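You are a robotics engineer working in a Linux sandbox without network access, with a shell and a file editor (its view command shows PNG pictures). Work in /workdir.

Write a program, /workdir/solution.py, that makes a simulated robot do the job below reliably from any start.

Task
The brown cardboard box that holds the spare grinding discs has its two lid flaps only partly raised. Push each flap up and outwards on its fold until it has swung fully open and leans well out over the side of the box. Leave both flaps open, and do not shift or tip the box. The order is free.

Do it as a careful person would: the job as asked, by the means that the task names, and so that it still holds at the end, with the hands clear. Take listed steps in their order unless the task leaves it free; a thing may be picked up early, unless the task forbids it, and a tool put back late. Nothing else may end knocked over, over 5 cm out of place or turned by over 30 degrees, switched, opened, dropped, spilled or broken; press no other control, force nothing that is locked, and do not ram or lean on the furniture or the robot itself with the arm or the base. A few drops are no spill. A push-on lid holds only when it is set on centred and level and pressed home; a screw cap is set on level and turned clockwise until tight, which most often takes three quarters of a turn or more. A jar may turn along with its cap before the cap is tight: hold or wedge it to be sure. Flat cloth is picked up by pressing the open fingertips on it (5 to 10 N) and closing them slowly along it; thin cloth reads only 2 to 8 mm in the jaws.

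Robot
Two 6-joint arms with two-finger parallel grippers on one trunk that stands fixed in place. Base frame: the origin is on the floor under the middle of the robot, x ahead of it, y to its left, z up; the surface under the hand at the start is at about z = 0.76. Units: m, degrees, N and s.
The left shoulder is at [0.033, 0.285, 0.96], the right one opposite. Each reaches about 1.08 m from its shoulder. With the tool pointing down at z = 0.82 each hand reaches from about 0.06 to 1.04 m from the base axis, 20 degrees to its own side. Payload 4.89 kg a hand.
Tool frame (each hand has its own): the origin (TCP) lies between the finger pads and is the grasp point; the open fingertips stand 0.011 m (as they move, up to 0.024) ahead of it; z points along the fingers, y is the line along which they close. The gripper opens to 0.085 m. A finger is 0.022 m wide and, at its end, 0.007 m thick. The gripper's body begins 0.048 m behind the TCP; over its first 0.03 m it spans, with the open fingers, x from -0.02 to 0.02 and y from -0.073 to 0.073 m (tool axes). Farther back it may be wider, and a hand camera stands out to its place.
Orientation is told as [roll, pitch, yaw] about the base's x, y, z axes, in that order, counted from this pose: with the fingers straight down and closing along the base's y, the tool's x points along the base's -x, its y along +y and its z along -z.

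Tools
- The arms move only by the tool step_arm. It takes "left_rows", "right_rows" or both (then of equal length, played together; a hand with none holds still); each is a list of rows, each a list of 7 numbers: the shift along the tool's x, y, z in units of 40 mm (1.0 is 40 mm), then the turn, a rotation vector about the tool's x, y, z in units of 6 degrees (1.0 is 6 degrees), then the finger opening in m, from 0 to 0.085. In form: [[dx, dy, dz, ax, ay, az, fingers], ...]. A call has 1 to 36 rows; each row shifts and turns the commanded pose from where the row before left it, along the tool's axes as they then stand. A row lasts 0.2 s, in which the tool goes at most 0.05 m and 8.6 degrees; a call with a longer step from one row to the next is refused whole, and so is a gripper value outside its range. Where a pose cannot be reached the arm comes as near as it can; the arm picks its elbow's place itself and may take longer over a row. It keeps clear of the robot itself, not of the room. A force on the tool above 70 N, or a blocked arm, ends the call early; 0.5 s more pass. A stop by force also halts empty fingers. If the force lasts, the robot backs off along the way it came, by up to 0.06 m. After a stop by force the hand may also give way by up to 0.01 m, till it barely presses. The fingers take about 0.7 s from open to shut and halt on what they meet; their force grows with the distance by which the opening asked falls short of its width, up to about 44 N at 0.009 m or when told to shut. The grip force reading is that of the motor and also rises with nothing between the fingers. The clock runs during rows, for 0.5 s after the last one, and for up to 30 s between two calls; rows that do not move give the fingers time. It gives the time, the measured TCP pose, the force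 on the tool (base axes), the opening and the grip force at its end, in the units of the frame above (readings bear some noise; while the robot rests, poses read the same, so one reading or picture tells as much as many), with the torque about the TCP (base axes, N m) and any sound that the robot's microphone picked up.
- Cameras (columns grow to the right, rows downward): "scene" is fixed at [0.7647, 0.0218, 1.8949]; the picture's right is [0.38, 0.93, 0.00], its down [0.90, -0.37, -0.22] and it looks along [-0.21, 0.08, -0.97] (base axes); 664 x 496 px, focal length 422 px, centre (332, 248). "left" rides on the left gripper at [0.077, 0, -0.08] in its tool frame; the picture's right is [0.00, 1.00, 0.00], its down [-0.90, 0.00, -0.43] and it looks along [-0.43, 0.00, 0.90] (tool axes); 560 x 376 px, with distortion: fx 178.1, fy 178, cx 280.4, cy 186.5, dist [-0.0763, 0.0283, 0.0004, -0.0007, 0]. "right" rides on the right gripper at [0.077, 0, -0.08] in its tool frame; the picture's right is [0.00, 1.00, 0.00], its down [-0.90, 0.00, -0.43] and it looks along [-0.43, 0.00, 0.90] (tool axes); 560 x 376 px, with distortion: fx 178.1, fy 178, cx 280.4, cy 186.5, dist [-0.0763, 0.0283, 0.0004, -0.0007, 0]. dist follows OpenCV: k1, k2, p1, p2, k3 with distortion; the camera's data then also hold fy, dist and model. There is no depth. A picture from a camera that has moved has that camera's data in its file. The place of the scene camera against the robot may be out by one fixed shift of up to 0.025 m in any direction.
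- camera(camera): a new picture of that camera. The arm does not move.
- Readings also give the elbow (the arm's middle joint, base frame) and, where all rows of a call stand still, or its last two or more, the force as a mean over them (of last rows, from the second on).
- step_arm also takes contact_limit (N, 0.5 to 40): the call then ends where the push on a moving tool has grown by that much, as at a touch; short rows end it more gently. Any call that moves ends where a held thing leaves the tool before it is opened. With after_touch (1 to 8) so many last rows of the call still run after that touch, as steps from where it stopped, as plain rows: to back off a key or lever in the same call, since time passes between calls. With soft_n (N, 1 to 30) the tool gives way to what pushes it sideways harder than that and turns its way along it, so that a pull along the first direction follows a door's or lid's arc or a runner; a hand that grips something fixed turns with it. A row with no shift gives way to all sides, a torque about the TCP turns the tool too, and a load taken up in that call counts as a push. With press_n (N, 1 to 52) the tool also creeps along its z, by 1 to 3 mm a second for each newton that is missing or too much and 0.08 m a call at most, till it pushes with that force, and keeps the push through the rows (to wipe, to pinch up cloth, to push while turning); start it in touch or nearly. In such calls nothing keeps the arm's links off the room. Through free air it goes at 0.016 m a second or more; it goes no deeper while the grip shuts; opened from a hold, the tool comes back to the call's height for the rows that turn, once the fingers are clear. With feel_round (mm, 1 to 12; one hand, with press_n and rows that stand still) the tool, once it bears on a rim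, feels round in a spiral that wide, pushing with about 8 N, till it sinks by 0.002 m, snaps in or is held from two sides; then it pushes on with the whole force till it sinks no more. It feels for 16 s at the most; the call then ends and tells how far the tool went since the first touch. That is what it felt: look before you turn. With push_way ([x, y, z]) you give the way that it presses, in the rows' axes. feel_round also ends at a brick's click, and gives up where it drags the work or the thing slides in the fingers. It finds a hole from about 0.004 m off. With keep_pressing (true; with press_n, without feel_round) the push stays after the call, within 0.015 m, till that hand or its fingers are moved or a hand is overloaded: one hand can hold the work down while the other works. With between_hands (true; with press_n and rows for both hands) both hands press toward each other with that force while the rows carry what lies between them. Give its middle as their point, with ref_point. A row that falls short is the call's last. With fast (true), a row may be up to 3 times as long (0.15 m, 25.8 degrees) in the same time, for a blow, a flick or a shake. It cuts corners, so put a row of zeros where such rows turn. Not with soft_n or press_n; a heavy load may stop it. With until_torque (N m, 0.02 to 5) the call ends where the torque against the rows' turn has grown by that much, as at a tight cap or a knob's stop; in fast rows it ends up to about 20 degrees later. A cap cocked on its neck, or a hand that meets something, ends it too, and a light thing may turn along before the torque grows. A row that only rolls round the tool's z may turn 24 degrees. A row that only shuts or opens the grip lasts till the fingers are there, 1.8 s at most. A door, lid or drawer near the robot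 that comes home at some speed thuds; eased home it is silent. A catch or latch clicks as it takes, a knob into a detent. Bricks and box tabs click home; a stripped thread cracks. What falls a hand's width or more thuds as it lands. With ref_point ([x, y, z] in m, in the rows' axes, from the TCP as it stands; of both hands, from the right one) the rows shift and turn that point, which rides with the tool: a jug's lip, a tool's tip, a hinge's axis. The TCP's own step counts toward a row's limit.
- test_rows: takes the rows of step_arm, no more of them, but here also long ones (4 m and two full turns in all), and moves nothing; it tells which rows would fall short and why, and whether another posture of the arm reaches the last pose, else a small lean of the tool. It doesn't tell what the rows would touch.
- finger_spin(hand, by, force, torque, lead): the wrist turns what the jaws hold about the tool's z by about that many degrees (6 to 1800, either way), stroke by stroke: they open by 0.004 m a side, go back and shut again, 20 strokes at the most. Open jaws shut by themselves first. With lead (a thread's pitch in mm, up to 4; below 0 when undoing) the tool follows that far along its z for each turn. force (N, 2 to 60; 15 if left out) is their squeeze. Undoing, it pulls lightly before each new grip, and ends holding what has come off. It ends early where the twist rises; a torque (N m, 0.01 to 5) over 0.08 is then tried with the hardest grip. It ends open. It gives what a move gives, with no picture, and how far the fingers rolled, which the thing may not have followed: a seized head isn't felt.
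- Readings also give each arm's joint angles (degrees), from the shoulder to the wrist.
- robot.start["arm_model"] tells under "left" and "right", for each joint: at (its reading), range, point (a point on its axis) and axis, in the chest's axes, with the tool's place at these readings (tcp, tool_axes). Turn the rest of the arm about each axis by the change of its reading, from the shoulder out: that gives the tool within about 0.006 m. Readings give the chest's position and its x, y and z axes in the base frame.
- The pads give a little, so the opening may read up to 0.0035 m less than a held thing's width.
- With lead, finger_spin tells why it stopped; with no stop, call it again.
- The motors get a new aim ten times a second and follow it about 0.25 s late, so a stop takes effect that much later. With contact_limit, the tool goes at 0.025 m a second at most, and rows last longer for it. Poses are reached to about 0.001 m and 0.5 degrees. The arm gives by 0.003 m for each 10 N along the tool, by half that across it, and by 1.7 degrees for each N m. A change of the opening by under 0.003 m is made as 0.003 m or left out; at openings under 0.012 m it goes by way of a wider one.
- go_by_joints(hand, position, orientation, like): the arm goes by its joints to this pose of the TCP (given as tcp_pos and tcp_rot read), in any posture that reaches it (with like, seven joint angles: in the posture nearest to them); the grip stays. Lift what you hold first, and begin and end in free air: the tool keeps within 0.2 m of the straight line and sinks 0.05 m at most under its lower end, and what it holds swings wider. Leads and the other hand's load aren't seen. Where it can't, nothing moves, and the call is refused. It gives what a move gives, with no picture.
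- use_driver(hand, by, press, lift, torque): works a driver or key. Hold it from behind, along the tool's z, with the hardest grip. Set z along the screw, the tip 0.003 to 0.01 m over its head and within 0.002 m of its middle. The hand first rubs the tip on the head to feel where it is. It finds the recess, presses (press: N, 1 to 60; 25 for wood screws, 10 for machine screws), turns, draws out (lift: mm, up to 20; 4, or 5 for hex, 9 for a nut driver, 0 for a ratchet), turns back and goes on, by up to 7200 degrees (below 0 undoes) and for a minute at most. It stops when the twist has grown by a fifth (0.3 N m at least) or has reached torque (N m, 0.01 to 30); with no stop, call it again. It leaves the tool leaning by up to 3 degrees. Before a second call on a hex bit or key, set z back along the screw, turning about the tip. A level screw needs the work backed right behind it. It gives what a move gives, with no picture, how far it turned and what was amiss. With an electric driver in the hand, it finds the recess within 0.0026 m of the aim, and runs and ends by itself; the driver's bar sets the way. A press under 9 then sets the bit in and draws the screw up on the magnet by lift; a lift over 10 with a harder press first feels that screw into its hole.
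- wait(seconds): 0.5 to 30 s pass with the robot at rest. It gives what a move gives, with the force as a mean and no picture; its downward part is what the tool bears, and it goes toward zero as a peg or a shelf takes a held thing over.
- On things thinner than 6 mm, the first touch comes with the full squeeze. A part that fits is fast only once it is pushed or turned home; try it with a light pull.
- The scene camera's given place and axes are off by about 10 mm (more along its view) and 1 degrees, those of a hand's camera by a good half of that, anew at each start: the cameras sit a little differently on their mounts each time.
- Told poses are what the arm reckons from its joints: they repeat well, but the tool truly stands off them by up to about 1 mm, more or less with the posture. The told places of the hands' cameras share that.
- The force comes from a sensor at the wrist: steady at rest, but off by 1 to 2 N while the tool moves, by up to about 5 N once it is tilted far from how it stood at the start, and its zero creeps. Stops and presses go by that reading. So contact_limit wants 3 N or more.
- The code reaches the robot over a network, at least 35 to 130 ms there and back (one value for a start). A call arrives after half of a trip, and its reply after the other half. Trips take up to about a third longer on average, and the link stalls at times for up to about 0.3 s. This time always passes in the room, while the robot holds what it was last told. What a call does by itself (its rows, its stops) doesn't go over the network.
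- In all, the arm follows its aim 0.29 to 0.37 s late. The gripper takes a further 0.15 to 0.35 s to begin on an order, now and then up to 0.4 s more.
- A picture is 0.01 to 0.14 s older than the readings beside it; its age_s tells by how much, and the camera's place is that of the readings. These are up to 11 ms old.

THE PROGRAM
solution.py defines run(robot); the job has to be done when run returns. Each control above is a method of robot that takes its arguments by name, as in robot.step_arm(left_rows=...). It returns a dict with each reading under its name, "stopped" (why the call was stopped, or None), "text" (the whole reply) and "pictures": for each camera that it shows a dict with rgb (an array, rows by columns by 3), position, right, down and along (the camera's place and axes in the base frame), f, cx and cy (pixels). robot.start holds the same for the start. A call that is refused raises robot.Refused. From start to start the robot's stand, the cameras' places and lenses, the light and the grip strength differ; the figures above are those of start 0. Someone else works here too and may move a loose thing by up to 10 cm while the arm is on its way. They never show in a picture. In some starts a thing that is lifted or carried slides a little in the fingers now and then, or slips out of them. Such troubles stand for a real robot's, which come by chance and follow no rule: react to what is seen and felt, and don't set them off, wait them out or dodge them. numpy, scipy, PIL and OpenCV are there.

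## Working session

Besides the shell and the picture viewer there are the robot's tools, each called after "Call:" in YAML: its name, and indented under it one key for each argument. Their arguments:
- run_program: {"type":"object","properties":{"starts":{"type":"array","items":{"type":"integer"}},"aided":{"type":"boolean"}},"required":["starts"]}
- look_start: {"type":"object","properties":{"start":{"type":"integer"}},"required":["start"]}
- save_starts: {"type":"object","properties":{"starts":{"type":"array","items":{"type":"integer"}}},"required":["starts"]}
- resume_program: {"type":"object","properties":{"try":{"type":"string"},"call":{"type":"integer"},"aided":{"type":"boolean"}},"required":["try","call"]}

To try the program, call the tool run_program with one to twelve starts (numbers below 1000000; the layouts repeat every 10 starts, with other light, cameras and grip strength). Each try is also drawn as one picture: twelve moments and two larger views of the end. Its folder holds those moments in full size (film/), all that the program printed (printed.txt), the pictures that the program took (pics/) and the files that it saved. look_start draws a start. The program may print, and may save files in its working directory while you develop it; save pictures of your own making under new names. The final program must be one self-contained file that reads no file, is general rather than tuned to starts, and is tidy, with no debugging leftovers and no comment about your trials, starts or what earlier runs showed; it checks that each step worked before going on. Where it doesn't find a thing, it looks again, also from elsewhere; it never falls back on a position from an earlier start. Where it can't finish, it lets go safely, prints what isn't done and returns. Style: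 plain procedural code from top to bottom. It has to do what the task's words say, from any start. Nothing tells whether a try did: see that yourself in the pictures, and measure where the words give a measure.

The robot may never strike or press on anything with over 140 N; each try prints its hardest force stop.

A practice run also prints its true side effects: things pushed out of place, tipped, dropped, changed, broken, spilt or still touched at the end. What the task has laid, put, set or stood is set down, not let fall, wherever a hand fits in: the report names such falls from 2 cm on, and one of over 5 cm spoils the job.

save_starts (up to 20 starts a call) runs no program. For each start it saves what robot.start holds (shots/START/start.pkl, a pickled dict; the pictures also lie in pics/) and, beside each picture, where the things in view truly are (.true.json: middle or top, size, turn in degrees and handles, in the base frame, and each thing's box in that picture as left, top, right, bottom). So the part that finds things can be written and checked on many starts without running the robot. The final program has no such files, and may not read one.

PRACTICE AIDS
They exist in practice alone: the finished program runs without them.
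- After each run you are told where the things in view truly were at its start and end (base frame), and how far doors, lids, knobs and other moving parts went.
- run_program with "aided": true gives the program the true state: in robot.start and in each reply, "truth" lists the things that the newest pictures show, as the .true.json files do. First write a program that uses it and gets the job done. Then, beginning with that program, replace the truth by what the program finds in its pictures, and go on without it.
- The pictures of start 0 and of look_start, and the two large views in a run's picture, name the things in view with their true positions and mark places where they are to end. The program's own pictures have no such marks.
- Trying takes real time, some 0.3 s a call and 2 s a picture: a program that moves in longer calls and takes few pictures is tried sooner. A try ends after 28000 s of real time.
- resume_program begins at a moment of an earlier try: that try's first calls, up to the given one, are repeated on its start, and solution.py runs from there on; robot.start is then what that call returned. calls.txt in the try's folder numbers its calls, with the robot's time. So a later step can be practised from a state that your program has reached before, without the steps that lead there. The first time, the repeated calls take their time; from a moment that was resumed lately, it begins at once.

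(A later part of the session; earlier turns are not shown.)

Call:
run_program:
  starts: [2]
  aided: true

```text
start 2: the program ran to its end; ended at 98 s after 62 calls; force stops 0; side effects: none; picture: runs/003_start2/film.png
truly, at the start (base frame, m): front box flap middle [0.744, 0.031, 1.02], turned to 60.0 degrees (shut 0.0, open 150.0); back box flap middle [0.888, 0.014, 1.02], turned to 60.0 degrees (shut 0.0, open 150.0); bench grinder switch middle [0.441, -0.126, 0.888], turned to 0.0 degrees (shut 0.0, open 60.0); grinding wheel middle [0.39, -0.29, 0.868], turned to 0.0 degrees (shut 0.0, open 360.0); bench grinder middle [0.494, -0.267, 0.862], turned -90.0 degrees; left tool rest middle [0.337, -0.293, 0.834], turned to 0.0 degrees (shut 0.0, open 20.0); left tool rest wing nut middle [0.337, -0.269, 0.826], turned to 0.0 degrees (shut 0.0, open 180.0); spindle lock button middle [0.439, 0.021, 0.844], slid to -0.0 (shut 0.0, open 0.003); wire wheel middle [0.39, -0.402, 0.868], turned to 0.0 degrees (shut 0.0, open 360.0); wet grinder switch middle [0.592, -0.517, 0.972], turned to -0.0 degrees (shut 0.0, open 40.0)
truly, at the end (base frame, m): front box flap middle [0.682, 0.038, 1.002], turned to 150.0 degrees (shut 0.0, open 150.0); back box flap middle [0.951, 0.007, 1.002], turned to 150.0 degrees (shut 0.0, open 150.0); cardboard box middle [0.816, 0.023, 0.869], turned -97.0 degrees; grinding wheel middle [0.39, -0.29, 0.868], turned to 0.0 degrees (shut 0.0, open 360.0); flanged hub middle [0.845, 0.199, 0.8], turned -90.0 degrees; bench grinder middle [0.494, -0.267, 0.862], turned -90.0 degrees; grease tin lid middle [1.0, 0.194, 0.856], turned -90.0 degrees; spare grinding disc middle [0.813, 0.083, 0.767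], turned -90.0 degrees; left tool rest middle [0.337, -0.293, 0.834], turned to 0.0 degrees (shut 0.0, open 20.0); left tool rest wing nut middle [0.337, -0.269, 0.826], turned to 0.0 degrees (shut 0.0, open 180.0); spindle lock button middle [0.439, 0.021, 0.844], slid to -0.0 (shut 0.0, open 0.003); spare grinding disc middle [0.819, -0.038, 0.767], turned -70.0 degrees; wire wheel middle [0.39, -0.402, 0.868], turned to 0.0 degrees (shut 0.0, open 360.0); old car battery middle [0.9, -0.205, 0.865], turned -96.0 degrees; wet grinder switch middle [0.592, -0.517, 0.972], turned to -0.0 degrees (shut 0.0, open 40.0)
truly, parts that move: front box flap turns from 0 (shut) to 150 (open) degrees: 60 at the start, 60 to 150 on the way, 150 at the end; back box flap turns from 0 (shut) to 150 (open) degrees: 60 at the start, 59.7 to 150 on the way, 150 at the end; bench grinder switch turns from 0 (shut) to 60 (open) degrees: 0 at the start, 0 to 0 on the way, 0 at the end; grinding wheel turns from 0 (shut) to 360 (open) degrees: 0 at the start, 0 to 0 on the way, 0 at the end; left tool rest turns from 0 (shut) to 20 (open) degrees: 0 at the start, 0 to 0 on the way, 0 at the end; left tool rest wing nut turns from 0 (shut) to 180 (open) degrees: 0 at the start, 0 to 0 on the way, 0 at the end; spindle lock button slides from 0 (shut) to 3 (open) mm: -0 at the start, -0 to -0 on the way, -0 at the end; wire wheel turns from 0 (shut) to 360 (open) degrees: 0 at the start, 0 to 0 on the way, 0 at the end
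, -0.08, 0.23] False {'front': (150.0, [0.721, 0.033, 0.98]), 'back': (120.5, [0.91, 0.012, 0.98])} [([0.816, 0.023, 0.869], 0, [0.252, 0.19, 0.218])] 53.3
130 57.0 [0.9325, 0.0439, 1.0408] [-2.0, -1.2, 1.2] [0.17, -0.06, 0.19] False {'front': (150.0, [0.721, 0.033, 0.98]), 'back': (131.1, [0.91, 0.012, 0.98])} [([0.816, 0.023, 0.869], 0, [0.252, 0.19, 0.218])] 51.6
140 59.4 [0.94, 0.043, 1.0332] [-2.1, -1.7, 1.0] [0.21, -0.08, 0.23] False {'front': (150.0, [0.721, 0.033, 0.98]), 'back': (140.9, [0.91, 0.012, 0.98])} [([0.816, 0.023, 0.869], 0, [0.252, 0.19, 0.218])] 50.0
144 61.7 [0.9421, 0.0431, 1.0299] [-1.5, -1.8, 1.4] [0.23, 0.01, 0.23] False {'front': (150.0, [0.721, 0.033, 0.98]), 'back': (145.8, [0.91, 0.012, 0.98])} [([0.816, 0.023, 0.869], 0, [0.252, 0.19, 0.218])] 49.7
147 63.9 [0.944, 0.0421, 1.027] [-3.5, -1.0, 3.5] [0.24, 0.0, 0.21] False {'front': (150.0, [0.721, 0.033, 0.98]), 'back': (150.0, [0.91, 0.012, 0.98])} [([0.816, 0.022, 0.869], 0, [0.252, 0.19, 0.218])] 48.5
149 66.0 [0.9459, 0.0421, 1.0266] [-3.7, -2.1, 6.4] [0.15, -0.03, 0.19] False {'front': (150.0, [0.723, 0.033, 0.981]), 'back': (150.0, [0.912, 0.012, 0.98])} [([0.817, 0.022, 0.87], 0, [0.252, 0.19, 0.218])] 48.7
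151 68.0 [0.9464, 0.0419, 1.0262] [-3.1, -2.9, 10.4] [0.22, -0.15, 0.25] False {'front': (150.0, [0.724, 0.033, 0.982]), 'back': (150.0, [0.913, 0.012, 0.98])} [([0.817, 0.022, 0.87], 1, [0.252, 0.19, 0.218])] 48.3
153 70.3 [0.9483, 0.0426, 1.0218] [-2.4, -2.2, 12.1] [0.2, -0.11, 0.22] False {'front': (150.0, [0.731, 0.032, 0.987]), 'back': (150.0, [0.919, 0.011, 0.979])} [([0.821, 0.022, 0.873], 2, [0.252, 0.19, 0.218])] 48.3
155 72.4 [0.9494, 0.0425, 1.0196] [-1.8, -1.2, 12.5] [0.21, -0.01, 0.2] False {'front': (150.0, [0.735, 0.032, 0.991]), 'back': (150.0, [0.923, 0.01, 0.979])} [([0.823, 0.022, 0.874], 3, [0.252, 0.19, 0.218])] 48.2
back 75.3 [0.9412, 0.043, 1.0254] [-1.8, -1.5, 1.4] [0.22, -0.05, 0.23] False {'front': (150.0, [0.722, 0.034, 0.98]), 'back': (150.0, [0.911, 0.012, 0.98])} [([0.816, 0.023, 0.869], 0, [0.252, 0.19, 0.218])] 49.7
up 77.4 [0.7917, 0.0592, 1.176] [-2.1, -2.2, 1.0] [0.28, -0.09, 0.28] False {'front': (150.0, [0.722, 0.034, 0.98]), 'back': (150.0, [0.911, 0.012, 0.98])} [([0.816, 0.023, 0.869], 0, [0.252, 0.19, 0.218])] 71.1
end 98.0 [0.7921, 0.0593, 1.1758] [-1.6, -2.0, 0.9] [0.27, -0.05, 0.25] False {'front': (150.0, [0.722, 0.034, 0.98]), 'back': (150.0, [0.911, 0.012, 0.98])} [([0.816, 0.023, 0.869], 0, [0.252, 0.19, 0.218])] 71.1
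```

```bash
cd /workdir; cat $(ls -d runs/*|tail -1)/printed.txt
```

```text
in 5.4 [0.7965, 0.0256, 1.0641] [0.4, 0.4, 0.5] [-0.07, 0.06, 0.03] False {'front': (60.0, [0.722, 0.033, 0.98]), 'back': (60.0, [0.91, 0.012, 0.98])} [([0.816, 0.023, 0.869], 0, [0.252, 0.19, 0.218])] 20.7
arc 10.0 [0.6789, 0.0376, 1.0387] [0.7, -0.4, 0.0] [0.06, 0.1, 0.03] False {'front': (147.5, [0.722, 0.033, 0.98]), 'back': (59.9, [0.91, 0.012, 0.98])} [([0.816, 0.023, 0.869], 0, [0.252, 0.19, 0.218])] 64.2
149 12.1 [0.6778, 0.0379, 1.0374] [0.2, 0.1, -0.4] [-0.03, 0.05, 0.02] False {'front': (148.9, [0.722, 0.033, 0.98]), 'back': (59.9, [0.91, 0.012, 0.98])} [([0.816, 0.023, 0.869], 0, [0.252, 0.19, 0.218])] 63.9
150 14.2 [0.6769, 0.0385, 1.0366] [0.5, 0.1, 0.4] [-0.03, 0.08, 0.01] False {'front': (150.0, [0.722, 0.033, 0.98]), 'back': (59.9, [0.91, 0.012, 0.98])} [([0.816, 0.023, 0.869], 0, [0.252, 0.19, 0.218])] 65.0
151 16.2 [0.6768, 0.0377, 1.0363] [2.5, 1.2, 3.0] [0.04, 0.12, 0.01] False {'front': (150.0, [0.721, 0.033, 0.98]), 'back': (59.9, [0.91, 0.012, 0.98])} [([0.816, 0.022, 0.869], 0, [0.252, 0.19, 0.218])] 64.3
152 18.4 [0.6756, 0.0377, 1.0363] [1.2, -0.2, 6.2] [0.0, 0.09, 0.0] False {'front': (150.0, [0.721, 0.033, 0.98]), 'back': (59.9, [0.91, 0.012, 0.98])} [([0.816, 0.023, 0.869], 0, [0.252, 0.19, 0.218])] 65.2
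153 20.7 [0.6758, 0.0379, 1.0345] [1.0, -0.9, 7.4] [0.02, 0.12, 0.02] False {'front': (150.0, [0.719, 0.034, 0.98]), 'back': (59.8, [0.908, 0.012, 0.982])} [([0.814, 0.023, 0.87], 1, [0.252, 0.19, 0.218])] 65.0
154 23.0 [0.6741, 0.0383, 1.0324] [1.1, 0.3, 7.6] [0.0, 0.15, 0.01] False {'front': (150.0, [0.716, 0.034, 0.98]), 'back': (59.8, [0.904, 0.012, 0.985])} [([0.813, 0.023, 0.871], 2, [0.252, 0.19, 0.218])] 65.6
156 25.0 [0.6734, 0.0388, 1.0302] [0.9, 0.1, 7.9] [0.03, 0.14, 0.01] False {'front': (150.0, [0.712, 0.034, 0.979]), 'back': (59.8, [0.901, 0.013, 0.987])} [([0.811, 0.023, 0.873], 2, [0.252, 0.19, 0.218])] 66.0
158 27.1 [0.6732, 0.0386, 1.0287] [0.8, 0.2, 8.5] [0.02, 0.15, 0.0] False {'front': (150.0, [0.711, 0.034, 0.979]), 'back': (59.7, [0.899, 0.013, 0.989])} [([0.81, 0.023, 0.873], 3, [0.252, 0.19, 0.218])] 66.2
back 29.6 [0.6807, 0.0381, 1.0379] [0.6, 0.2, -0.1] [-0.02, 0.07, 0.02] False {'front': (150.0, [0.721, 0.033, 0.98]), 'back': (59.7, [0.91, 0.012, 0.98])} [([0.816, 0.023, 0.869], 0, [0.252, 0.19, 0.218])] 63.6
up 31.1 [0.7107, 0.0343, 1.1881] [0.4, -0.1, -0.3] [0.01, 0.08, 0.0] False {'front': (150.0, [0.721, 0.033, 0.98]), 'back': (59.7, [0.91, 0.012, 0.98])} [([0.816, 0.023, 0.869], 0, [0.252, 0.19, 0.218])] 25.2
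over 33.2 [0.8091, 0.057, 1.1492] [-1.9, -1.8, 1.3] [0.19, -0.03, 0.25] False {'front': (150.0, [0.721, 0.033, 0.98]), 'back': (59.7, [0.91, 0.012, 0.98])} [([0.816, 0.023, 0.869], 0, [0.252, 0.19, 0.218])] 70.8
in 36.0 [0.829, 0.0534, 1.0533] [-1.9, -2.1, 1.3] [0.28, -0.05, 0.3] False {'front': (150.0, [0.721, 0.033, 0.98]), 'back': (59.7, [0.91, 0.012, 0.98])} [([0.816, 0.023, 0.869], 0, [0.252, 0.19, 0.218])] 75.7
60 39.8 [0.8583, 0.0526, 1.0477] [-1.8, -1.9, 1.3] [0.26, 0.02, 0.28] False {'front': (150.0, [0.721, 0.033, 0.98]), 'back': (61.3, [0.91, 0.012, 0.98])} [([0.816, 0.023, 0.869], 0, [0.252, 0.19, 0.218])] 69.9
70 42.2 [0.8679, 0.0505, 1.0521] [-2.2, -1.9, 1.2] [0.23, -0.08, 0.26] False {'front': (150.0, [0.721, 0.033, 0.98]), 'back': (70.9, [0.91, 0.012, 0.98])} [([0.816, 0.023, 0.869], 0, [0.252, 0.19, 0.218])] 67.3
80 44.7 [0.88, 0.0499, 1.0558] [-2.1, -1.4, 0.7] [0.18, -0.12, 0.22] False {'front': (150.0, [0.721, 0.033, 0.98]), 'back': (81.8, [0.91, 0.012, 0.98])} [([0.816, 0.023, 0.869], 0, [0.252, 0.19, 0.218])] 64.3
90 47.1 [0.8901, 0.0486, 1.056] [-2.3, -1.5, 1.0] [0.19, -0.12, 0.22] False {'front': (150.0, [0.721, 0.033, 0.98]), 'back': (91.1, [0.91, 0.012, 0.98])} [([0.816, 0.023, 0.869], 0, [0.252, 0.19, 0.218])] 61.9
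100 49.6 [0.9014, 0.0475, 1.0553] [-1.9, -1.9, 1.6] [0.26, -0.02, 0.27] False {'front': (150.0, [0.721, 0.033, 0.98]), 'back': (100.8, [0.91, 0.012, 0.98])} [([0.816, 0.023, 0.869], 0, [0.252, 0.19, 0.218])] 59.1
110 52.1 [0.9127, 0.0466, 1.0526] [-1.9, -1.7, 1.1] [0.22, -0.05, 0.25] False {'front': (150.0, [0.721, 0.033, 0.98]), 'back': (110.9, [0.91, 0.012, 0.98])} [([0.816, 0.023, 0.869], 0, [0.252, 0.19, 0.218])] 55.9
120 54.5 [0.9226, 0.0441, 1.0479] [-1.6, -1.8, 0.5] [0.22, -0.08, 0.23] False {'front': (150.0, [0.721, 0.033, 0.98]), 'back': (120.5, [0.91, 0.012, 0.98])} [([0.816, 0.023, 0.869], 0, [0.252, 0.19, 0.218])] 53.3
130 57.0 [0.9325, 0.0439, 1.0408] [-2.0, -1.2, 1.2] [0.17, -0.06, 0.19] False {'front': (150.0, [0.721, 0.033, 0.98]), 'back': (131.1, [0.91, 0.012, 0.98])} [([0.816, 0.023, 0.869], 0, [0.252, 0.19, 0.218])] 51.6
140 59.4 [0.94, 0.043, 1.0332] [-2.1, -1.7, 1.0] [0.21, -0.08, 0.23] False {'front': (150.0, [0.721, 0.033, 0.98]), 'back': (140.9, [0.91, 0.012, 0.98])} [([0.816, 0.023, 0.869], 0, [0.252, 0.19, 0.218])] 50.0
144 61.7 [0.9421, 0.0431, 1.0299] [-1.5, -1.8, 1.4] [0.23, 0.01, 0.23] False {'front': (150.0, [0.721, 0.033, 0.98]), 'back': (145.8, [0.91, 0.012, 0.98])} [([0.816, 0.023, 0.869], 0, [0.252, 0.19, 0.218])] 49.7
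147 63.9 [0.944, 0.0421, 1.027] [-3.5, -1.0, 3.5] [0.24, 0.0, 0.21] False {'front': (150.0, [0.721, 0.033, 0.98]), 'back': (150.0, [0.91, 0.012, 0.98])} [([0.816, 0.022, 0.869], 0, [0.252, 0.19, 0.218])] 48.5
149 66.0 [0.9459, 0.0421, 1.0266] [-3.7, -2.1, 6.4] [0.15, -0.03, 0.19] False {'front': (150.0, [0.723, 0.033, 0.981]), 'back': (150.0, [0.912, 0.012, 0.98])} [([0.817, 0.022, 0.87], 0, [0.252, 0.19, 0.218])] 48.7
151 68.0 [0.9464, 0.0419, 1.0262] [-3.1, -2.9, 10.4] [0.22, -0.15, 0.25] False {'front': (150.0, [0.724, 0.033, 0.982]), 'back': (150.0, [0.913, 0.012, 0.98])} [([0.817, 0.022, 0.87], 1, [0.252, 0.19, 0.218])] 48.3
153 70.3 [0.9483, 0.0426, 1.0218] [-2.4, -2.2, 12.1] [0.2, -0.11, 0.22] False {'front': (150.0, [0.731, 0.032, 0.987]), 'back': (150.0, [0.919, 0.011, 0.979])} [([0.821, 0.022, 0.873], 2, [0.252, 0.19, 0.218])] 48.3
155 72.4 [0.9494, 0.0425, 1.0196] [-1.8, -1.2, 12.5] [0.21, -0.01, 0.2] False {'front': (150.0, [0.735, 0.032, 0.991]), 'back': (150.0, [0.923, 0.01, 0.979])} [([0.823, 0.022, 0.874], 3, [0.252, 0.19, 0.218])] 48.2
back 75.3 [0.9412, 0.043, 1.0254] [-1.8, -1.5, 1.4] [0.22, -0.05, 0.23] False {'front': (150.0, [0.722, 0.034, 0.98]), 'back': (150.0, [0.911, 0.012, 0.98])} [([0.816, 0.023, 0.869], 0, [0.252, 0.19, 0.218])] 49.7
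up 77.4 [0.7917, 0.0592, 1.176] [-2.1, -2.2, 1.0] [0.28, -0.09, 0.28] False {'front': (150.0, [0.722, 0.034, 0.98]), 'back': (150.0, [0.911, 0.012, 0.98])} [([0.816, 0.023, 0.869], 0, [0.252, 0.19, 0.218])] 71.1
end 98.0 [0.7921, 0.0593, 1.1758] [-1.6, -2.0, 0.9] [0.27, -0.05, 0.25] False {'front': (150.0, [0.722, 0.034, 0.98]), 'back': (150.0, [0.911, 0.012, 0.98])} [([0.816, 0.023, 0.869], 0, [0.252, 0.19, 0.218])] 71.1
```

```bash
cd /workdir; cat > dev/collect.py <<'EOF'
import json
import numpy as np
from scipy.spatial.transform import Rotation
UP=np.array([0,0,1.])
TOOL_DOWN=np.diag([-1.,1,-1])
LENS=np.array([0.077,0,-0.08]); SIDE={'left':1,'right':-1}
def tool_axes(rpy): return Rotation.from_euler('xyz',rpy,degrees=True).as_matrix()@TOOL_DOWN
def tool_pose(s,h): return np.array(s[h+'_tcp_pos']), tool_axes(s[h+'_tcp_rot'])
def unit(v): return v/np.linalg.norm(v)
def make_rows(pose,targets,opening,step,turn=7.0):
    p,R=pose; rows=[]
    for p1,R1 in targets:
        rv=Rotation.from_matrix(R.T@R1).as_rotvec(degrees=True)
        n=max(1,int(np.ceil(max(np.linalg.norm(p1-p)/step,np.linalg.norm(rv)/turn))))
        dR=Rotation.from_rotvec(rv/n,degrees=True).as_matrix()
        for i in range(n):
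            rows.append([*(R.T@(p1-p)/n/0.04).tolist(),*(rv/n/6).tolist(),opening]); R=R@dR
        p,R=p1,R1
    return rows
def move(robot,s,h,targets,opening,step=0.035,**kw):
    rows=make_rows(tool_pose(s,h),targets,opening,step)
    for i in range(0,len(rows),36):
        s=robot.step_arm(**{h+'_rows':rows[i:i+36]},**kw)
        if s['stopped']: break
    print('  move',h,len(rows),'err',np.round(tool_pose(s,h)[0]-targets[-1][0],4),s[h+'_wrist_force'],'elbow',s[h+'_joint angles'][3],s['stopped'])
    return s
def aim(eye,target):
    d=target-eye
    R=tool_axes([0,-(np.degrees(np.arctan2(np.hypot(d[0],d[1]),-d[2]))-12),np.degrees(np.arctan2(d[1],d[0]))])
    return eye-R@LENS,R
def finger_pose(box,k,R,angle,overlap,gap=0.0):
    x,y,z,yaw,w,l,f=box[:7]
    out=(2*k-1)*np.array([np.cos(yaw),np.sin(yaw),0])
    d=-np.cos(angle)*out+np.sin(angle)*UP; n=-np.sin(angle)*out-np.cos(angle)*UP
    edge=box[:3]+w*out+f*d
    if R[:,2]@n<=0: c=edge-overlap*d
    else: c=edge+overlap*R[:,2]; n=unit(n-(n@R[:,2])*R[:,2])
    c=c+n*(0.002+np.abs(n@R[:,:2])@[0.011,0.007])
    return c-0.024*R[:,2]-gap*out,R
def truth(s):
    F={x['name'].split()[0]:x for x in s['truth'] if 'flap' in x['name']}
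    pf=np.array(F['front']['pivot']); pb=np.array(F['back']['pivot']); u=pb-pf
    return np.array([*(pf+pb)/2,np.arctan2(u[1],u[0]),np.linalg.norm(u)/2,0.126,0.09,np.radians(F['front']['now']),np.radians(F['back']['now'])])
def run(robot):
    s=robot.start; box=truth(s); meta=[]
    def snap(c,tag):
        r=robot.camera(camera=c); meta.append((tag,c))
    def log(tag):
        print(tag,s['t'],[(x['now'],x['pivot']) for x in s['truth'] if 'flap' in x['name']],[(x['centre'],x['tilt']) for x in s['truth'] if x['name']=='cardboard box'])
    for h in SIDE:
        s=move(robot,s,h,[aim(np.array([0.45,0.25*SIDE[h],1.38]),np.array([0.8,0,0.92]))],0.085)
    for c in ('left','right','scene'): snap(c,'survey')
    h='left' if box[1]>=0 else 'right'; other='right' if h=='left' else 'left'
    u=np.array([np.cos(box[3]),np.sin(box[3]),0]); v=np.cross(UP,u)*SIDE[h]; c=box[:3]
    def looks(tag):
        nonlocal s
        s=move(robot,s,h,[aim(c-0.10*u+0.27*v+0.24*UP,c+0.03*UP)],0.085); snap(h,tag+'_side')
        s=move(robot,s,h,[aim(c-0.24*u+0.28*UP,c+0.03*UP)],0.085); snap(h,tag+'_front'); snap('scene',tag+'_front'); snap(other,tag+'_front')
    looks('s0')
    for k in (0,1):
        hinge=c+(2*k-1)*box[4]*u
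        d=hinge-np.array([0.033,0.285*SIDE[h],0]); head=np.degrees(np.arctan2(d[1],d[0]))
        for lean in range(0,55,5):
            R=tool_axes([0,-lean,head]); a0=box[7+k]
            entry=finger_pose(box,k,R,a0,0.032,0.03)
            entry=(entry[0]+0.03*v,R)
            hover=(entry[0]+0.08*UP,R)
            arc=[finger_pose(box,k,R,a,np.interp(a,[a0,np.radians(100)],[0.032,0.022])) for a in np.linspace(a0,np.radians(130),9)]
            arc=[(p+0.03*v,R) for p,_ in arc]
            low=(arc[-1][0]-0.045*UP,R); out=(arc[-1][0]+0.08*UP,R)
            far=0.015*unit(d*[1,1,0])
            t=robot.test_rows(**{h+'_rows':make_rows(tool_pose(s,h),[(p+far,R) for p,R in [hover,entry]+arc+[low,out]],0.0,9,999)})
            if 'fall short' not in t['text']: break
        print('lean',lean,t['text'])
        s=move(robot,s,h,[hover],0.0); snap(h,f'hover{k}')
        s=move(robot,s,h,[entry],0.0,step=0.005,contact_limit=4); log('entry')
        s=move(robot,s,h,arc,0.0,step=0.005,contact_limit=4); log('arc')
        s=move(robot,s,h,[low],0.0,step=0.001,contact_limit=3); log('low')
        s=move(robot,s,h,[(tool_pose(s,h)[0]+0.1*UP,R)],0.0,step=0.02); log('up')
        looks(f's{k+1}')
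    json.dump(meta,open('meta.json','w'))
EOF
cp dev/collect.py solution.py
```

```text
(no output)
```

Call:
run_program:
  starts: [1,2]
  aided: true

```text
start 1: the program ran to its end; ended at 65 s after 45 calls; force stops 0; side effects: none; picture: runs/004_start1/film.png
truly, at the start (base frame, m): front box flap middle [0.744, -0.019, 1.02], turned to 60.0 degrees (shut 0.0, open 150.0); back box flap middle [0.888, -0.036, 1.02], turned to 60.0 degrees (shut 0.0, open 150.0); bench grinder switch middle [0.441, -0.176, 0.888], turned to 0.0 degrees (shut 0.0, open 60.0); grinding wheel middle [0.39, -0.34, 0.868], turned to 0.0 degrees (shut 0.0, open 360.0); bench grinder middle [0.494, -0.317, 0.862], turned -90.0 degrees; wet grinder switch middle [0.592, -0.567, 0.972], turned to -0.0 degrees (shut 0.0, open 40.0); wire wheel middle [0.39, -0.453, 0.868], turned to 0.0 degrees (shut 0.0, open 360.0); spindle lock button middle [0.439, -0.029, 0.844], slid to -0.0 (shut 0.0, open 0.003); left tool rest middle [0.337, -0.343, 0.834], turned to 0.0 degrees (shut 0.0, open 20.0); drill direction switch middle [0.445, 0.182, 0.809], slid to 0.0 (shut 0.0, open 0.005); left tool rest wing nut middle [0.337, -0.319, 0.826], turned to 0.0 degrees (shut 0.0, open 180.0); drill trigger middle [0.419, 0.166, 0.793], slid to -0.0 (shut 0.0, open 0.008); angle grinder switch middle [0.358, 0.02, 0.817], slid to -0.0 (shut 0.0, open 0.009); drill torque collar middle [0.468, 0.113, 0.79], turned to 0.0 degrees (shut 0.0, open 120.0)
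truly, at the end (base frame, m): front box flap middle [0.682, -0.012, 1.002], turned to 150.0 degrees (shut 0.0, open 150.0); back box flap middle [0.95, -0.043, 1.002], turned to 150.0 degrees (shut 0.0, open 150.0); cardboard box middle [0.816, -0.028, 0.869], turned -97.0 degrees
truly, parts that move: front box flap turns from 0 (shut) to 150 (open) degrees: 60 at the start, 60 to 150 on the way, 150 at the end; back box flap turns from 0 (shut) to 150 (open) degrees: 60 at the start, 59.8 to 150 on the way, 150 at the end; bench grinder switch turns from 0 (shut) to 60 (open) degrees: 0 at the start, 0 to 0 on the way, 0 at the end; grinding wheel turns from 0 (shut) to 360 (open) degrees: 0 at the start, 0 to 0 on the way, 0 at the end; wet grinder switch turns from 0 (shut) to 40 (open) degrees: -0 at the start, -0 to -0 on the way, -0 at the end; wire wheel turns from 0 (shut) to 360 (open) degrees: 0 at the start, 0 to 0 on the way, 0 at the end; spindle lock button slides from 0 (shut) to 3 (open) mm: -0 at the start, -0 to -0 on the way, -0 at the end; left tool rest turns from 0 (shut) to 20 (open) degrees: 0 at the start, 0 to 0 on the way, 0 at the end
 err [0.     0.0003 0.0001] [0.8, 0.1, 1.2] elbow 79.6 None
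  move right 7 err [0.0003 0.0007 0.0008] [1.7, -0.4, 1.4] elbow 76.7 None
  move right 11 err [ 0.0008  0.0002 -0.0004] [0.5, 0.9, 0.2] elbow 62.1 None
lean 10 every row is in reach
  move right 6 err [-0.0006  0.0004 -0.0012] [-0.6, 0.2, 0.5] elbow 32.4 None
  move right 16 err [ 0.0007 -0.0009 -0.0004] [0.4, 0.7, 1.1] elbow 47.0 None
entry 15.4 [(60.0, [0.722, -0.017, 0.98]), (60.0, [0.91, -0.038, 0.98])] [([0.816, -0.028, 0.869], 0)]
  move right 32 err [ 0.0002  0.0009 -0.    ] [-0.1, 0.3, 0.7] elbow 72.5 None
arc 22.4 [(127.4, [0.722, -0.017, 0.98]), (59.9, [0.91, -0.038, 0.98])] [([0.816, -0.028, 0.869], 0)]
  move right 45 err [-0.0002  0.0008  0.012 ] [1.0, 0.4, 1.9] elbow 76.3 stopped in row 36 (right hand): the force on the tool changed by as much as was asked; the commanded pose now lies on the row's line, as far along as the tool got
low 30.2 [(150.0, [0.722, -0.017, 0.98]), (59.8, [0.91, -0.038, 0.98])] [([0.816, -0.028, 0.869], 0)]
  move right 6 err [-0.0003  0.0001  0.0001] [-0.3, 0.3, 0.2] elbow 63.3 None
up 32.0 [(150.0, [0.722, -0.017, 0.98]), (59.8, [0.91, -0.038, 0.98])] [([0.816, -0.028, 0.869], 0)]
  move right 8 err [ 0.0008 -0.0002 -0.0002] [1.5, -0.6, 1.0] elbow 76.6 None
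  move right 11 err [-0.0008  0.0004 -0.0006] [0.3, 0.6, 1.0] elbow 62.5 None
lean 30 every row is in reach
  move right 6 err [0.0009 0.0006 0.0002] [0.1, 0.7, 1.5] elbow 60.5 None
  move right 17 err [ 0.0006  0.0004 -0.0008] [0.6, 0.8, 1.2] elbow 69.3 None
entry 43.9 [(150.0, [0.722, -0.017, 0.98]), (59.8, [0.91, -0.038, 0.98])] [([0.816, -0.028, 0.869], 0)]
  move right 30 err [-0.0005 -0.0006 -0.    ] [-0.1, 1.2, 1.4] elbow 40.8 None
arc 50.6 [(150.0, [0.722, -0.017, 0.98]), (127.7, [0.91, -0.038, 0.98])] [([0.816, -0.028, 0.869], 0)]
  move right 45 err [-0.0004 -0.0004  0.0109] [-0.7, 0.6, 1.8] elbow 45.5 stopped in row 36 (right hand): the force on the tool changed by as much as was asked; the commanded pose now lies on the row's line, as far along as the tool got
low 58.4 [(150.0, [0.722, -0.017, 0.98]), (150.0, [0.91, -0.038, 0.98])] [([0.816, -0.028, 0.869], 0)]
  move right 6 err [ 0.0006  0.0002 -0.0006] [0.8, 0.3, 0.8] elbow 30.0 None
up 60.2 [(150.0, [0.722, -0.017, 0.98]), (150.0, [0.91, -0.038, 0.98])] [([0.816, -0.028, 0.869], 0)]
  move right 7 err [-0.0003  0.0001  0.0006] [1.7, -0.6, 0.8] elbow 77.2 None
  move right 11 err [-0.0009  0.0003 -0.001 ] [-0.3, 0.5, 1.3] elbow 62.5 None

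start 2: the program ran to its end; ended at 69 s after 46 calls; force stops 0; side effects: none; picture: runs/004_start2/film.png
truly, at the start (base frame, m): front box flap middle [0.744, 0.031, 1.02], turned to 60.0 degrees (shut 0.0, open 150.0); back box flap middle [0.888, 0.014, 1.02], turned to 60.0 degrees (shut 0.0, open 150.0); bench grinder switch middle [0.441, -0.126, 0.888], turned to 0.0 degrees (shut 0.0, open 60.0); grinding wheel middle [0.39, -0.29, 0.868], turned to 0.0 degrees (shut 0.0, open 360.0); bench grinder middle [0.494, -0.267, 0.862], turned -90.0 degrees; left tool rest middle [0.337, -0.293, 0.834], turned to 0.0 degrees (shut 0.0, open 20.0); left tool rest wing nut middle [0.337, -0.269, 0.826], turned to 0.0 degrees (shut 0.0, open 180.0); spindle lock button middle [0.439, 0.021, 0.844], slid to -0.0 (shut 0.0, open 0.003); wire wheel middle [0.39, -0.402, 0.868], turned to 0.0 degrees (shut 0.0, open 360.0); wet grinder switch middle [0.592, -0.517, 0.972], turned to -0.0 degrees (shut 0.0, open 40.0)
truly, at the end (base frame, m): front box flap middle [0.682, 0.038, 1.002], turned to 150.0 degrees (shut 0.0, open 150.0); back box flap middle [0.95, 0.007, 1.002], turned to 150.0 degrees (shut 0.0, open 150.0); cardboard box middle [0.816, 0.023, 0.869], turned -97.0 degrees
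truly, parts that move: front box flap turns from 0 (shut) to 150 (open) degrees: 60 at the start, 60 to 150 on the way, 150 at the end; back box flap turns from 0 (shut) to 150 (open) degrees: 60 at the start, 59.8 to 150 on the way, 150 at the end; bench grinder switch turns from 0 (shut) to 60 (open) degrees: 0 at the start, 0 to 0 on the way, 0 at the end; grinding wheel turns from 0 (shut) to 360 (open) degrees: 0 at the start, 0 to 0 on the way, 0 at the end; left tool rest turns from 0 (shut) to 20 (open) degrees: 0 at the start, 0 to 0 on the way, 0 at the end; left tool rest wing nut turns from 0 (shut) to 180 (open) degrees: 0 at the start, 0 to 0 on the way, 0 at the end; spindle lock button slides from 0 (shut) to 3 (open) mm: -0 at the start, -0 to -0 on the way, -0 at the end; wire wheel turns from 0 (shut) to 360 (open) degrees: 0 at the start, 0 to 0 on the way, 0 at the end
 None
  move right 7 err [-0.0009  0.0001  0.0005] [0.8, -1.0, 0.9] elbow 79.8 None
  move left 8 err [ 0.0005 -0.0006 -0.0002] [0.7, -0.6, 2.1] elbow 61.3 None
  move left 11 err [-0.001   0.0003  0.0002] [-1.5, -1.1, 0.5] elbow 69.7 None
lean 10 every row is in reach
  move left 5 err [ 0.0005  0.0004 -0.001 ] [0.3, -0.3, 0.1] elbow 27.8 None
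  move left 16 err [-0.0009  0.001   0.0003] [0.2, -0.1, 0.8] elbow 44.7 None
entry 16.8 [(60.0, [0.722, 0.033, 0.98]), (60.0, [0.91, 0.012, 0.98])] [([0.816, 0.023, 0.869], 0)]
  move left 31 err [ 0.0006 -0.0011  0.0003] [0.2, -1.1, 0.4] elbow 74.2 None
arc 23.7 [(127.5, [0.722, 0.033, 0.98]), (59.9, [0.91, 0.012, 0.98])] [([0.816, 0.023, 0.869], 0)]
  move left 46 err [-0.0002 -0.0012  0.0128] [0.7, -0.8, 1.5] elbow 77.4 stopped in row 35 (left hand): the force on the tool changed by as much as was asked; the commanded pose now lies on the row's line, as far along as the tool got
low 31.4 [(150.0, [0.722, 0.033, 0.98]), (59.8, [0.91, 0.012, 0.98])] [([0.816, 0.023, 0.869], 0)]
  move left 6 err [-0.0002  0.0003  0.0003] [0.1, 0.0, 0.0] elbow 65.0 None
up 33.3 [(150.0, [0.722, 0.033, 0.98]), (59.8, [0.91, 0.012, 0.98])] [([0.816, 0.023, 0.869], 0)]
  move left 10 err [ 0.      0.0007 -0.0005] [0.3, -0.7, 1.7] elbow 61.6 None
  move left 10 err [-0.0017  0.0001 -0.0001] [-0.9, -1.2, 1.1] elbow 69.8 None
lean 35 every row is in reach
  move left 6 err [ 0.0001 -0.0001 -0.0001] [-2.1, -1.6, 0.9] elbow 64.2 None
  move left 16 err [ 0.0005 -0.0001 -0.0005] [-1.4, -1.5, 1.2] elbow 72.6 None
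entry 46.4 [(150.0, [0.722, 0.033, 0.98]), (59.8, [0.91, 0.012, 0.98])] [([0.816, 0.023, 0.869], 0)]
  move left 30 err [-0.0006 -0.0004 -0.    ] [-1.4, -1.7, 1.3] elbow 41.9 None
arc 53.1 [(150.0, [0.722, 0.033, 0.98]), (128.1, [0.91, 0.012, 0.98])] [([0.816, 0.023, 0.869], 0)]
  move left 45 err [-0.0017  0.0002  0.0122] [-2.0, -1.6, 1.4] elbow 45.3 stopped in row 36 (left hand): the force on the tool changed by as much as was asked; the commanded pose now lies on the row's line, as far along as the tool got
low 61.0 [(150.0, [0.722, 0.033, 0.98]), (150.0, [0.91, 0.012, 0.98])] [([0.816, 0.023, 0.869], 0)]
  move left 6 err [-0.0003  0.0002 -0.0006] [-1.7, -1.2, 0.3] elbow 32.3 None
up 63.0 [(150.0, [0.722, 0.033, 0.98]), (150.0, [0.91, 0.012, 0.98])] [([0.816, 0.023, 0.869], 0)]
  move left 9 err [0.001  0.0009 0.001 ] [0.8, -0.9, 2.6] elbow 61.1 None
  move left 11 err [ 0.0003 -0.0003  0.0006] [-1.0, -1.4, 0.4] elbow 69.0 None
```

```bash
cd /workdir; for d in $(ls -d runs/*|tail -2); do cat $d/printed.txt | cut -c1-220; ls $d; done
```

```text
  move left 7 err [-0.0008  0.0002  0.0006] [-0.6, -1.0, 0.1] elbow 79.8 None
  move right 7 err [0.     0.0003 0.0001] [0.8, 0.1, 1.2] elbow 79.6 None
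  move right 7 err [0.0003 0.0007 0.0008] [1.7, -0.4, 1.4] elbow 76.7 None
  move right 11 err [ 0.0008  0.0002 -0.0004] [0.5, 0.9, 0.2] elbow 62.1 None
lean 10 every row is in reach
  move right 6 err [-0.0006  0.0004 -0.0012] [-0.6, 0.2, 0.5] elbow 32.4 None
  move right 16 err [ 0.0007 -0.0009 -0.0004] [0.4, 0.7, 1.1] elbow 47.0 None
entry 15.4 [(60.0, [0.722, -0.017, 0.98]), (60.0, [0.91, -0.038, 0.98])] [([0.816, -0.028, 0.869], 0)]
  move right 32 err [ 0.0002  0.0009 -0.    ] [-0.1, 0.3, 0.7] elbow 72.5 None
arc 22.4 [(127.4, [0.722, -0.017, 0.98]), (59.9, [0.91, -0.038, 0.98])] [([0.816, -0.028, 0.869], 0)]
  move right 45 err [-0.0002  0.0008  0.012 ] [1.0, 0.4, 1.9] elbow 76.3 stopped in row 36 (right hand): the force on the tool changed by as much as was asked; the commanded pose now lies on the row's line, as far along 
low 30.2 [(150.0, [0.722, -0.017, 0.98]), (59.8, [0.91, -0.038, 0.98])] [([0.816, -0.028, 0.869], 0)]
  move right 6 err [-0.0003  0.0001  0.0001] [-0.3, 0.3, 0.2] elbow 63.3 None
up 32.0 [(150.0, [0.722, -0.017, 0.98]), (59.8, [0.91, -0.038, 0.98])] [([0.816, -0.028, 0.869], 0)]
  move right 8 err [ 0.0008 -0.0002 -0.0002] [1.5, -0.6, 1.0] elbow 76.6 None
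  move right 11 err [-0.0008  0.0004 -0.0006] [0.3, 0.6, 1.0] elbow 62.5 None
lean 30 every row is in reach
  move right 6 err [0.0009 0.0006 0.0002] [0.1, 0.7, 1.5] elbow 60.5 None
  move right 17 err [ 0.0006  0.0004 -0.0008] [0.6, 0.8, 1.2] elbow 69.3 None
entry 43.9 [(150.0, [0.722, -0.017, 0.98]), (59.8, [0.91, -0.038, 0.98])] [([0.816, -0.028, 0.869], 0)]
  move right 30 err [-0.0005 -0.0006 -0.    ] [-0.1, 1.2, 1.4] elbow 40.8 None
arc 50.6 [(150.0, [0.722, -0.017, 0.98]), (127.7, [0.91, -0.038, 0.98])] [([0.816, -0.028, 0.869], 0)]
  move right 45 err [-0.0004 -0.0004  0.0109] [-0.7, 0.6, 1.8] elbow 45.5 stopped in row 36 (right hand): the force on the tool changed by as much as was asked; the commanded pose now lies on the row's line, as far along
low 58.4 [(150.0, [0.722, -0.017, 0.98]), (150.0, [0.91, -0.038, 0.98])] [([0.816, -0.028, 0.869], 0)]
  move right 6 err [ 0.0006  0.0002 -0.0006] [0.8, 0.3, 0.8] elbow 30.0 None
up 60.2 [(150.0, [0.722, -0.017, 0.98]), (150.0, [0.91, -0.038, 0.98])] [([0.816, -0.028, 0.869], 0)]
  move right 7 err [-0.0003  0.0001  0.0006] [1.7, -0.6, 0.8] elbow 77.2 None
  move right 11 err [-0.0009  0.0003 -0.001 ] [-0.3, 0.5, 1.3] elbow 62.5 None
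calls.txt
film
film.png
meta.json
pics
printed.txt
solution.py
  move left 7 err [ 0.0001  0.0001 -0.0001] [-0.8, -0.4, 0.8] elbow 79.6 None
  move right 7 err [-0.0009  0.0001  0.0005] [0.8, -1.0, 0.9] elbow 79.8 None
  move left 8 err [ 0.0005 -0.0006 -0.0002] [0.7, -0.6, 2.1] elbow 61.3 None
  move left 11 err [-0.001   0.0003  0.0002] [-1.5, -1.1, 0.5] elbow 69.7 None
lean 10 every row is in reach
  move left 5 err [ 0.0005  0.0004 -0.001 ] [0.3, -0.3, 0.1] elbow 27.8 None
  move left 16 err [-0.0009  0.001   0.0003] [0.2, -0.1, 0.8] elbow 44.7 None
entry 16.8 [(60.0, [0.722, 0.033, 0.98]), (60.0, [0.91, 0.012, 0.98])] [([0.816, 0.023, 0.869], 0)]
  move left 31 err [ 0.0006 -0.0011  0.0003] [0.2, -1.1, 0.4] elbow 74.2 None
arc 23.7 [(127.5, [0.722, 0.033, 0.98]), (59.9, [0.91, 0.012, 0.98])] [([0.816, 0.023, 0.869], 0)]
  move left 46 err [-0.0002 -0.0012  0.0128] [0.7, -0.8, 1.5] elbow 77.4 stopped in row 35 (left hand): the force on the tool changed by as much as was asked; the commanded pose now lies on the row's line, as far along a
low 31.4 [(150.0, [0.722, 0.033, 0.98]), (59.8, [0.91, 0.012, 0.98])] [([0.816, 0.023, 0.869], 0)]
  move left 6 err [-0.0002  0.0003  0.0003] [0.1, 0.0, 0.0] elbow 65.0 None
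up 33.3 [(150.0, [0.722, 0.033, 0.98]), (59.8, [0.91, 0.012, 0.98])] [([0.816, 0.023, 0.869], 0)]
  move left 10 err [ 0.      0.0007 -0.0005] [0.3, -0.7, 1.7] elbow 61.6 None
  move left 10 err [-0.0017  0.0001 -0.0001] [-0.9, -1.2, 1.1] elbow 69.8 None
lean 35 every row is in reach
  move left 6 err [ 0.0001 -0.0001 -0.0001] [-2.1, -1.6, 0.9] elbow 64.2 None
  move left 16 err [ 0.0005 -0.0001 -0.0005] [-1.4, -1.5, 1.2] elbow 72.6 None
entry 46.4 [(150.0, [0.722, 0.033, 0.98]), (59.8, [0.91, 0.012, 0.98])] [([0.816, 0.023, 0.869], 0)]
  move left 30 err [-0.0006 -0.0004 -0.    ] [-1.4, -1.7, 1.3] elbow 41.9 None
arc 53.1 [(150.0, [0.722, 0.033, 0.98]), (128.1, [0.91, 0.012, 0.98])] [([0.816, 0.023, 0.869], 0)]
  move left 45 err [-0.0017  0.0002  0.0122] [-2.0, -1.6, 1.4] elbow 45.3 stopped in row 36 (left hand): the force on the tool changed by as much as was asked; the commanded pose now lies on the row's line, as far along 
low 61.0 [(150.0, [0.722, 0.033, 0.98]), (150.0, [0.91, 0.012, 0.98])] [([0.816, 0.023, 0.869], 0)]
  move left 6 err [-0.0003  0.0002 -0.0006] [-1.7, -1.2, 0.3] elbow 32.3 None
up 63.0 [(150.0, [0.722, 0.033, 0.98]), (150.0, [0.91, 0.012, 0.98])] [([0.816, 0.023, 0.869], 0)]
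  move left 9 err [0.001  0.0009 0.001 ] [0.8, -0.9, 2.6] elbow 61.1 None
  move left 11 err [ 0.0003 -0.0003  0.0006] [-1.0, -1.4, 0.4] elbow 69.0 None
calls.txt
film
film.png
meta.json
pics
printed.txt
solution.py
```

```bash
cd /workdir; cat > dev/sheet.py <<'EOF'
import sys,glob,json,cv2,numpy as np
d=sys.argv[1]; meta=json.load(open(d+'/meta.json'))
fs=[f for f in sorted(glob.glob(d+'/pics/*.png')) if not '/000_' in f]
ims=[]
for f,m in zip(fs,meta):
    im=cv2.resize(cv2.imread(f),(420,282)); cv2.putText(im,' '.join(m),(4,14),0,0.5,(0,255,0),1); ims.append(im)
while len(ims)%4: ims.append(ims[0]*0)
cv2.imwrite('pics/h.png',np.vstack([np.hstack(ims[k:k+4]) for k in range(0,len(ims),4)]))
EOF
python3 dev/sheet.py runs/004_start1
```

```text
(no output)
```

View /workdir/pics/h.png

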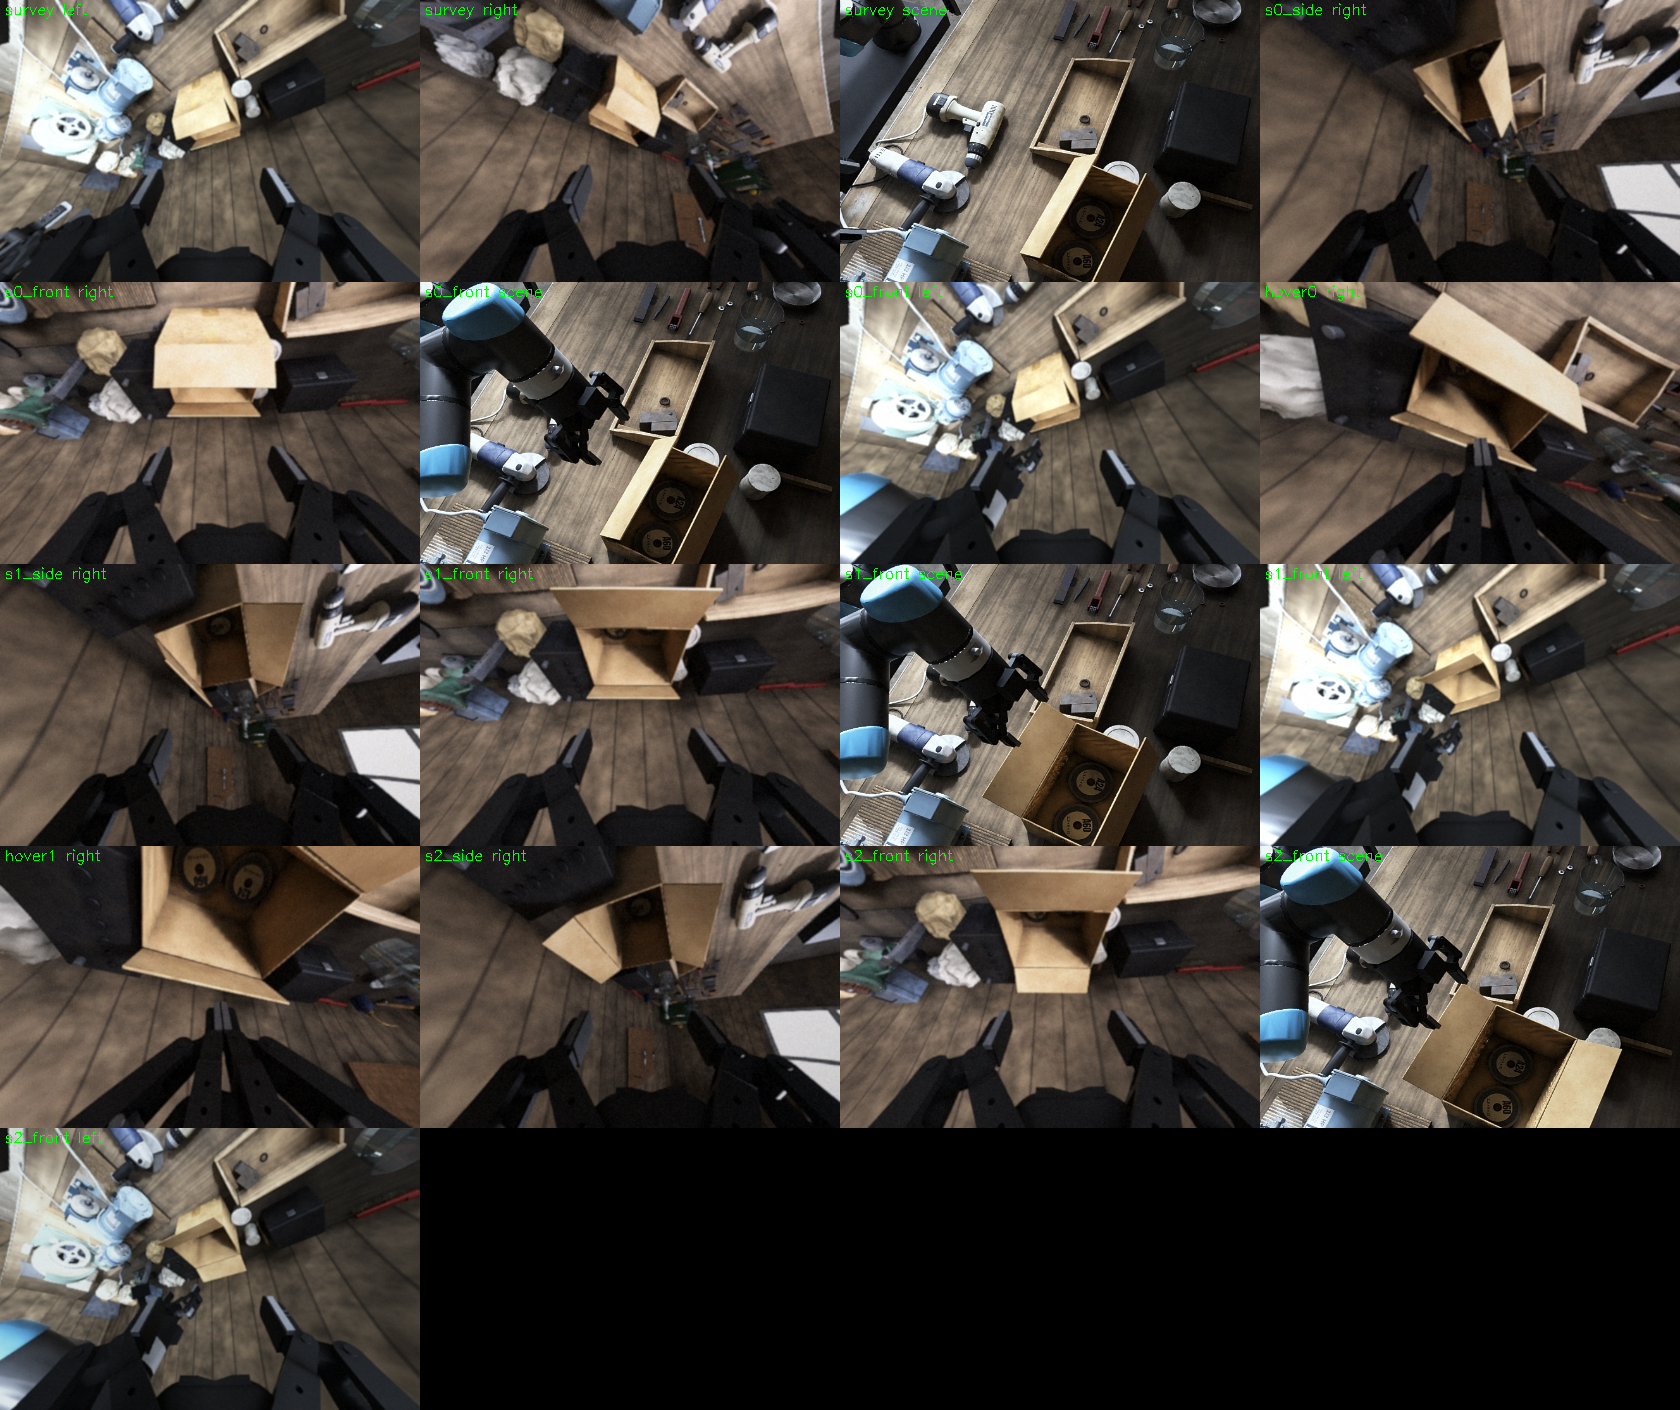

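```bash
cd /workdir; python3 - <<'EOF'
s=open('dev/collect.py').read()
s=s.replace("    print('  move',h","    if 0: print('  move',h")
s=s.replace("        print(tag,s['t']","        if 0: print(tag,s['t']")
s=s.replace("print('lean',lean,t['text'])","pass")
s=s.replace("np.radians(130),9","np.radians(135),9").replace("0.045*UP,R); out","0.0345*UP,R); out")
s=s.replace("log('low')","print(k,lean,round(tool_pose(s,h)[0][2]-low[0][2],4),bool(s['stopped']),end='; ')")
open('dev/collect.py','w').write(s)
EOF
cp dev/collect.py solution.py
```

```text
(no output)
```

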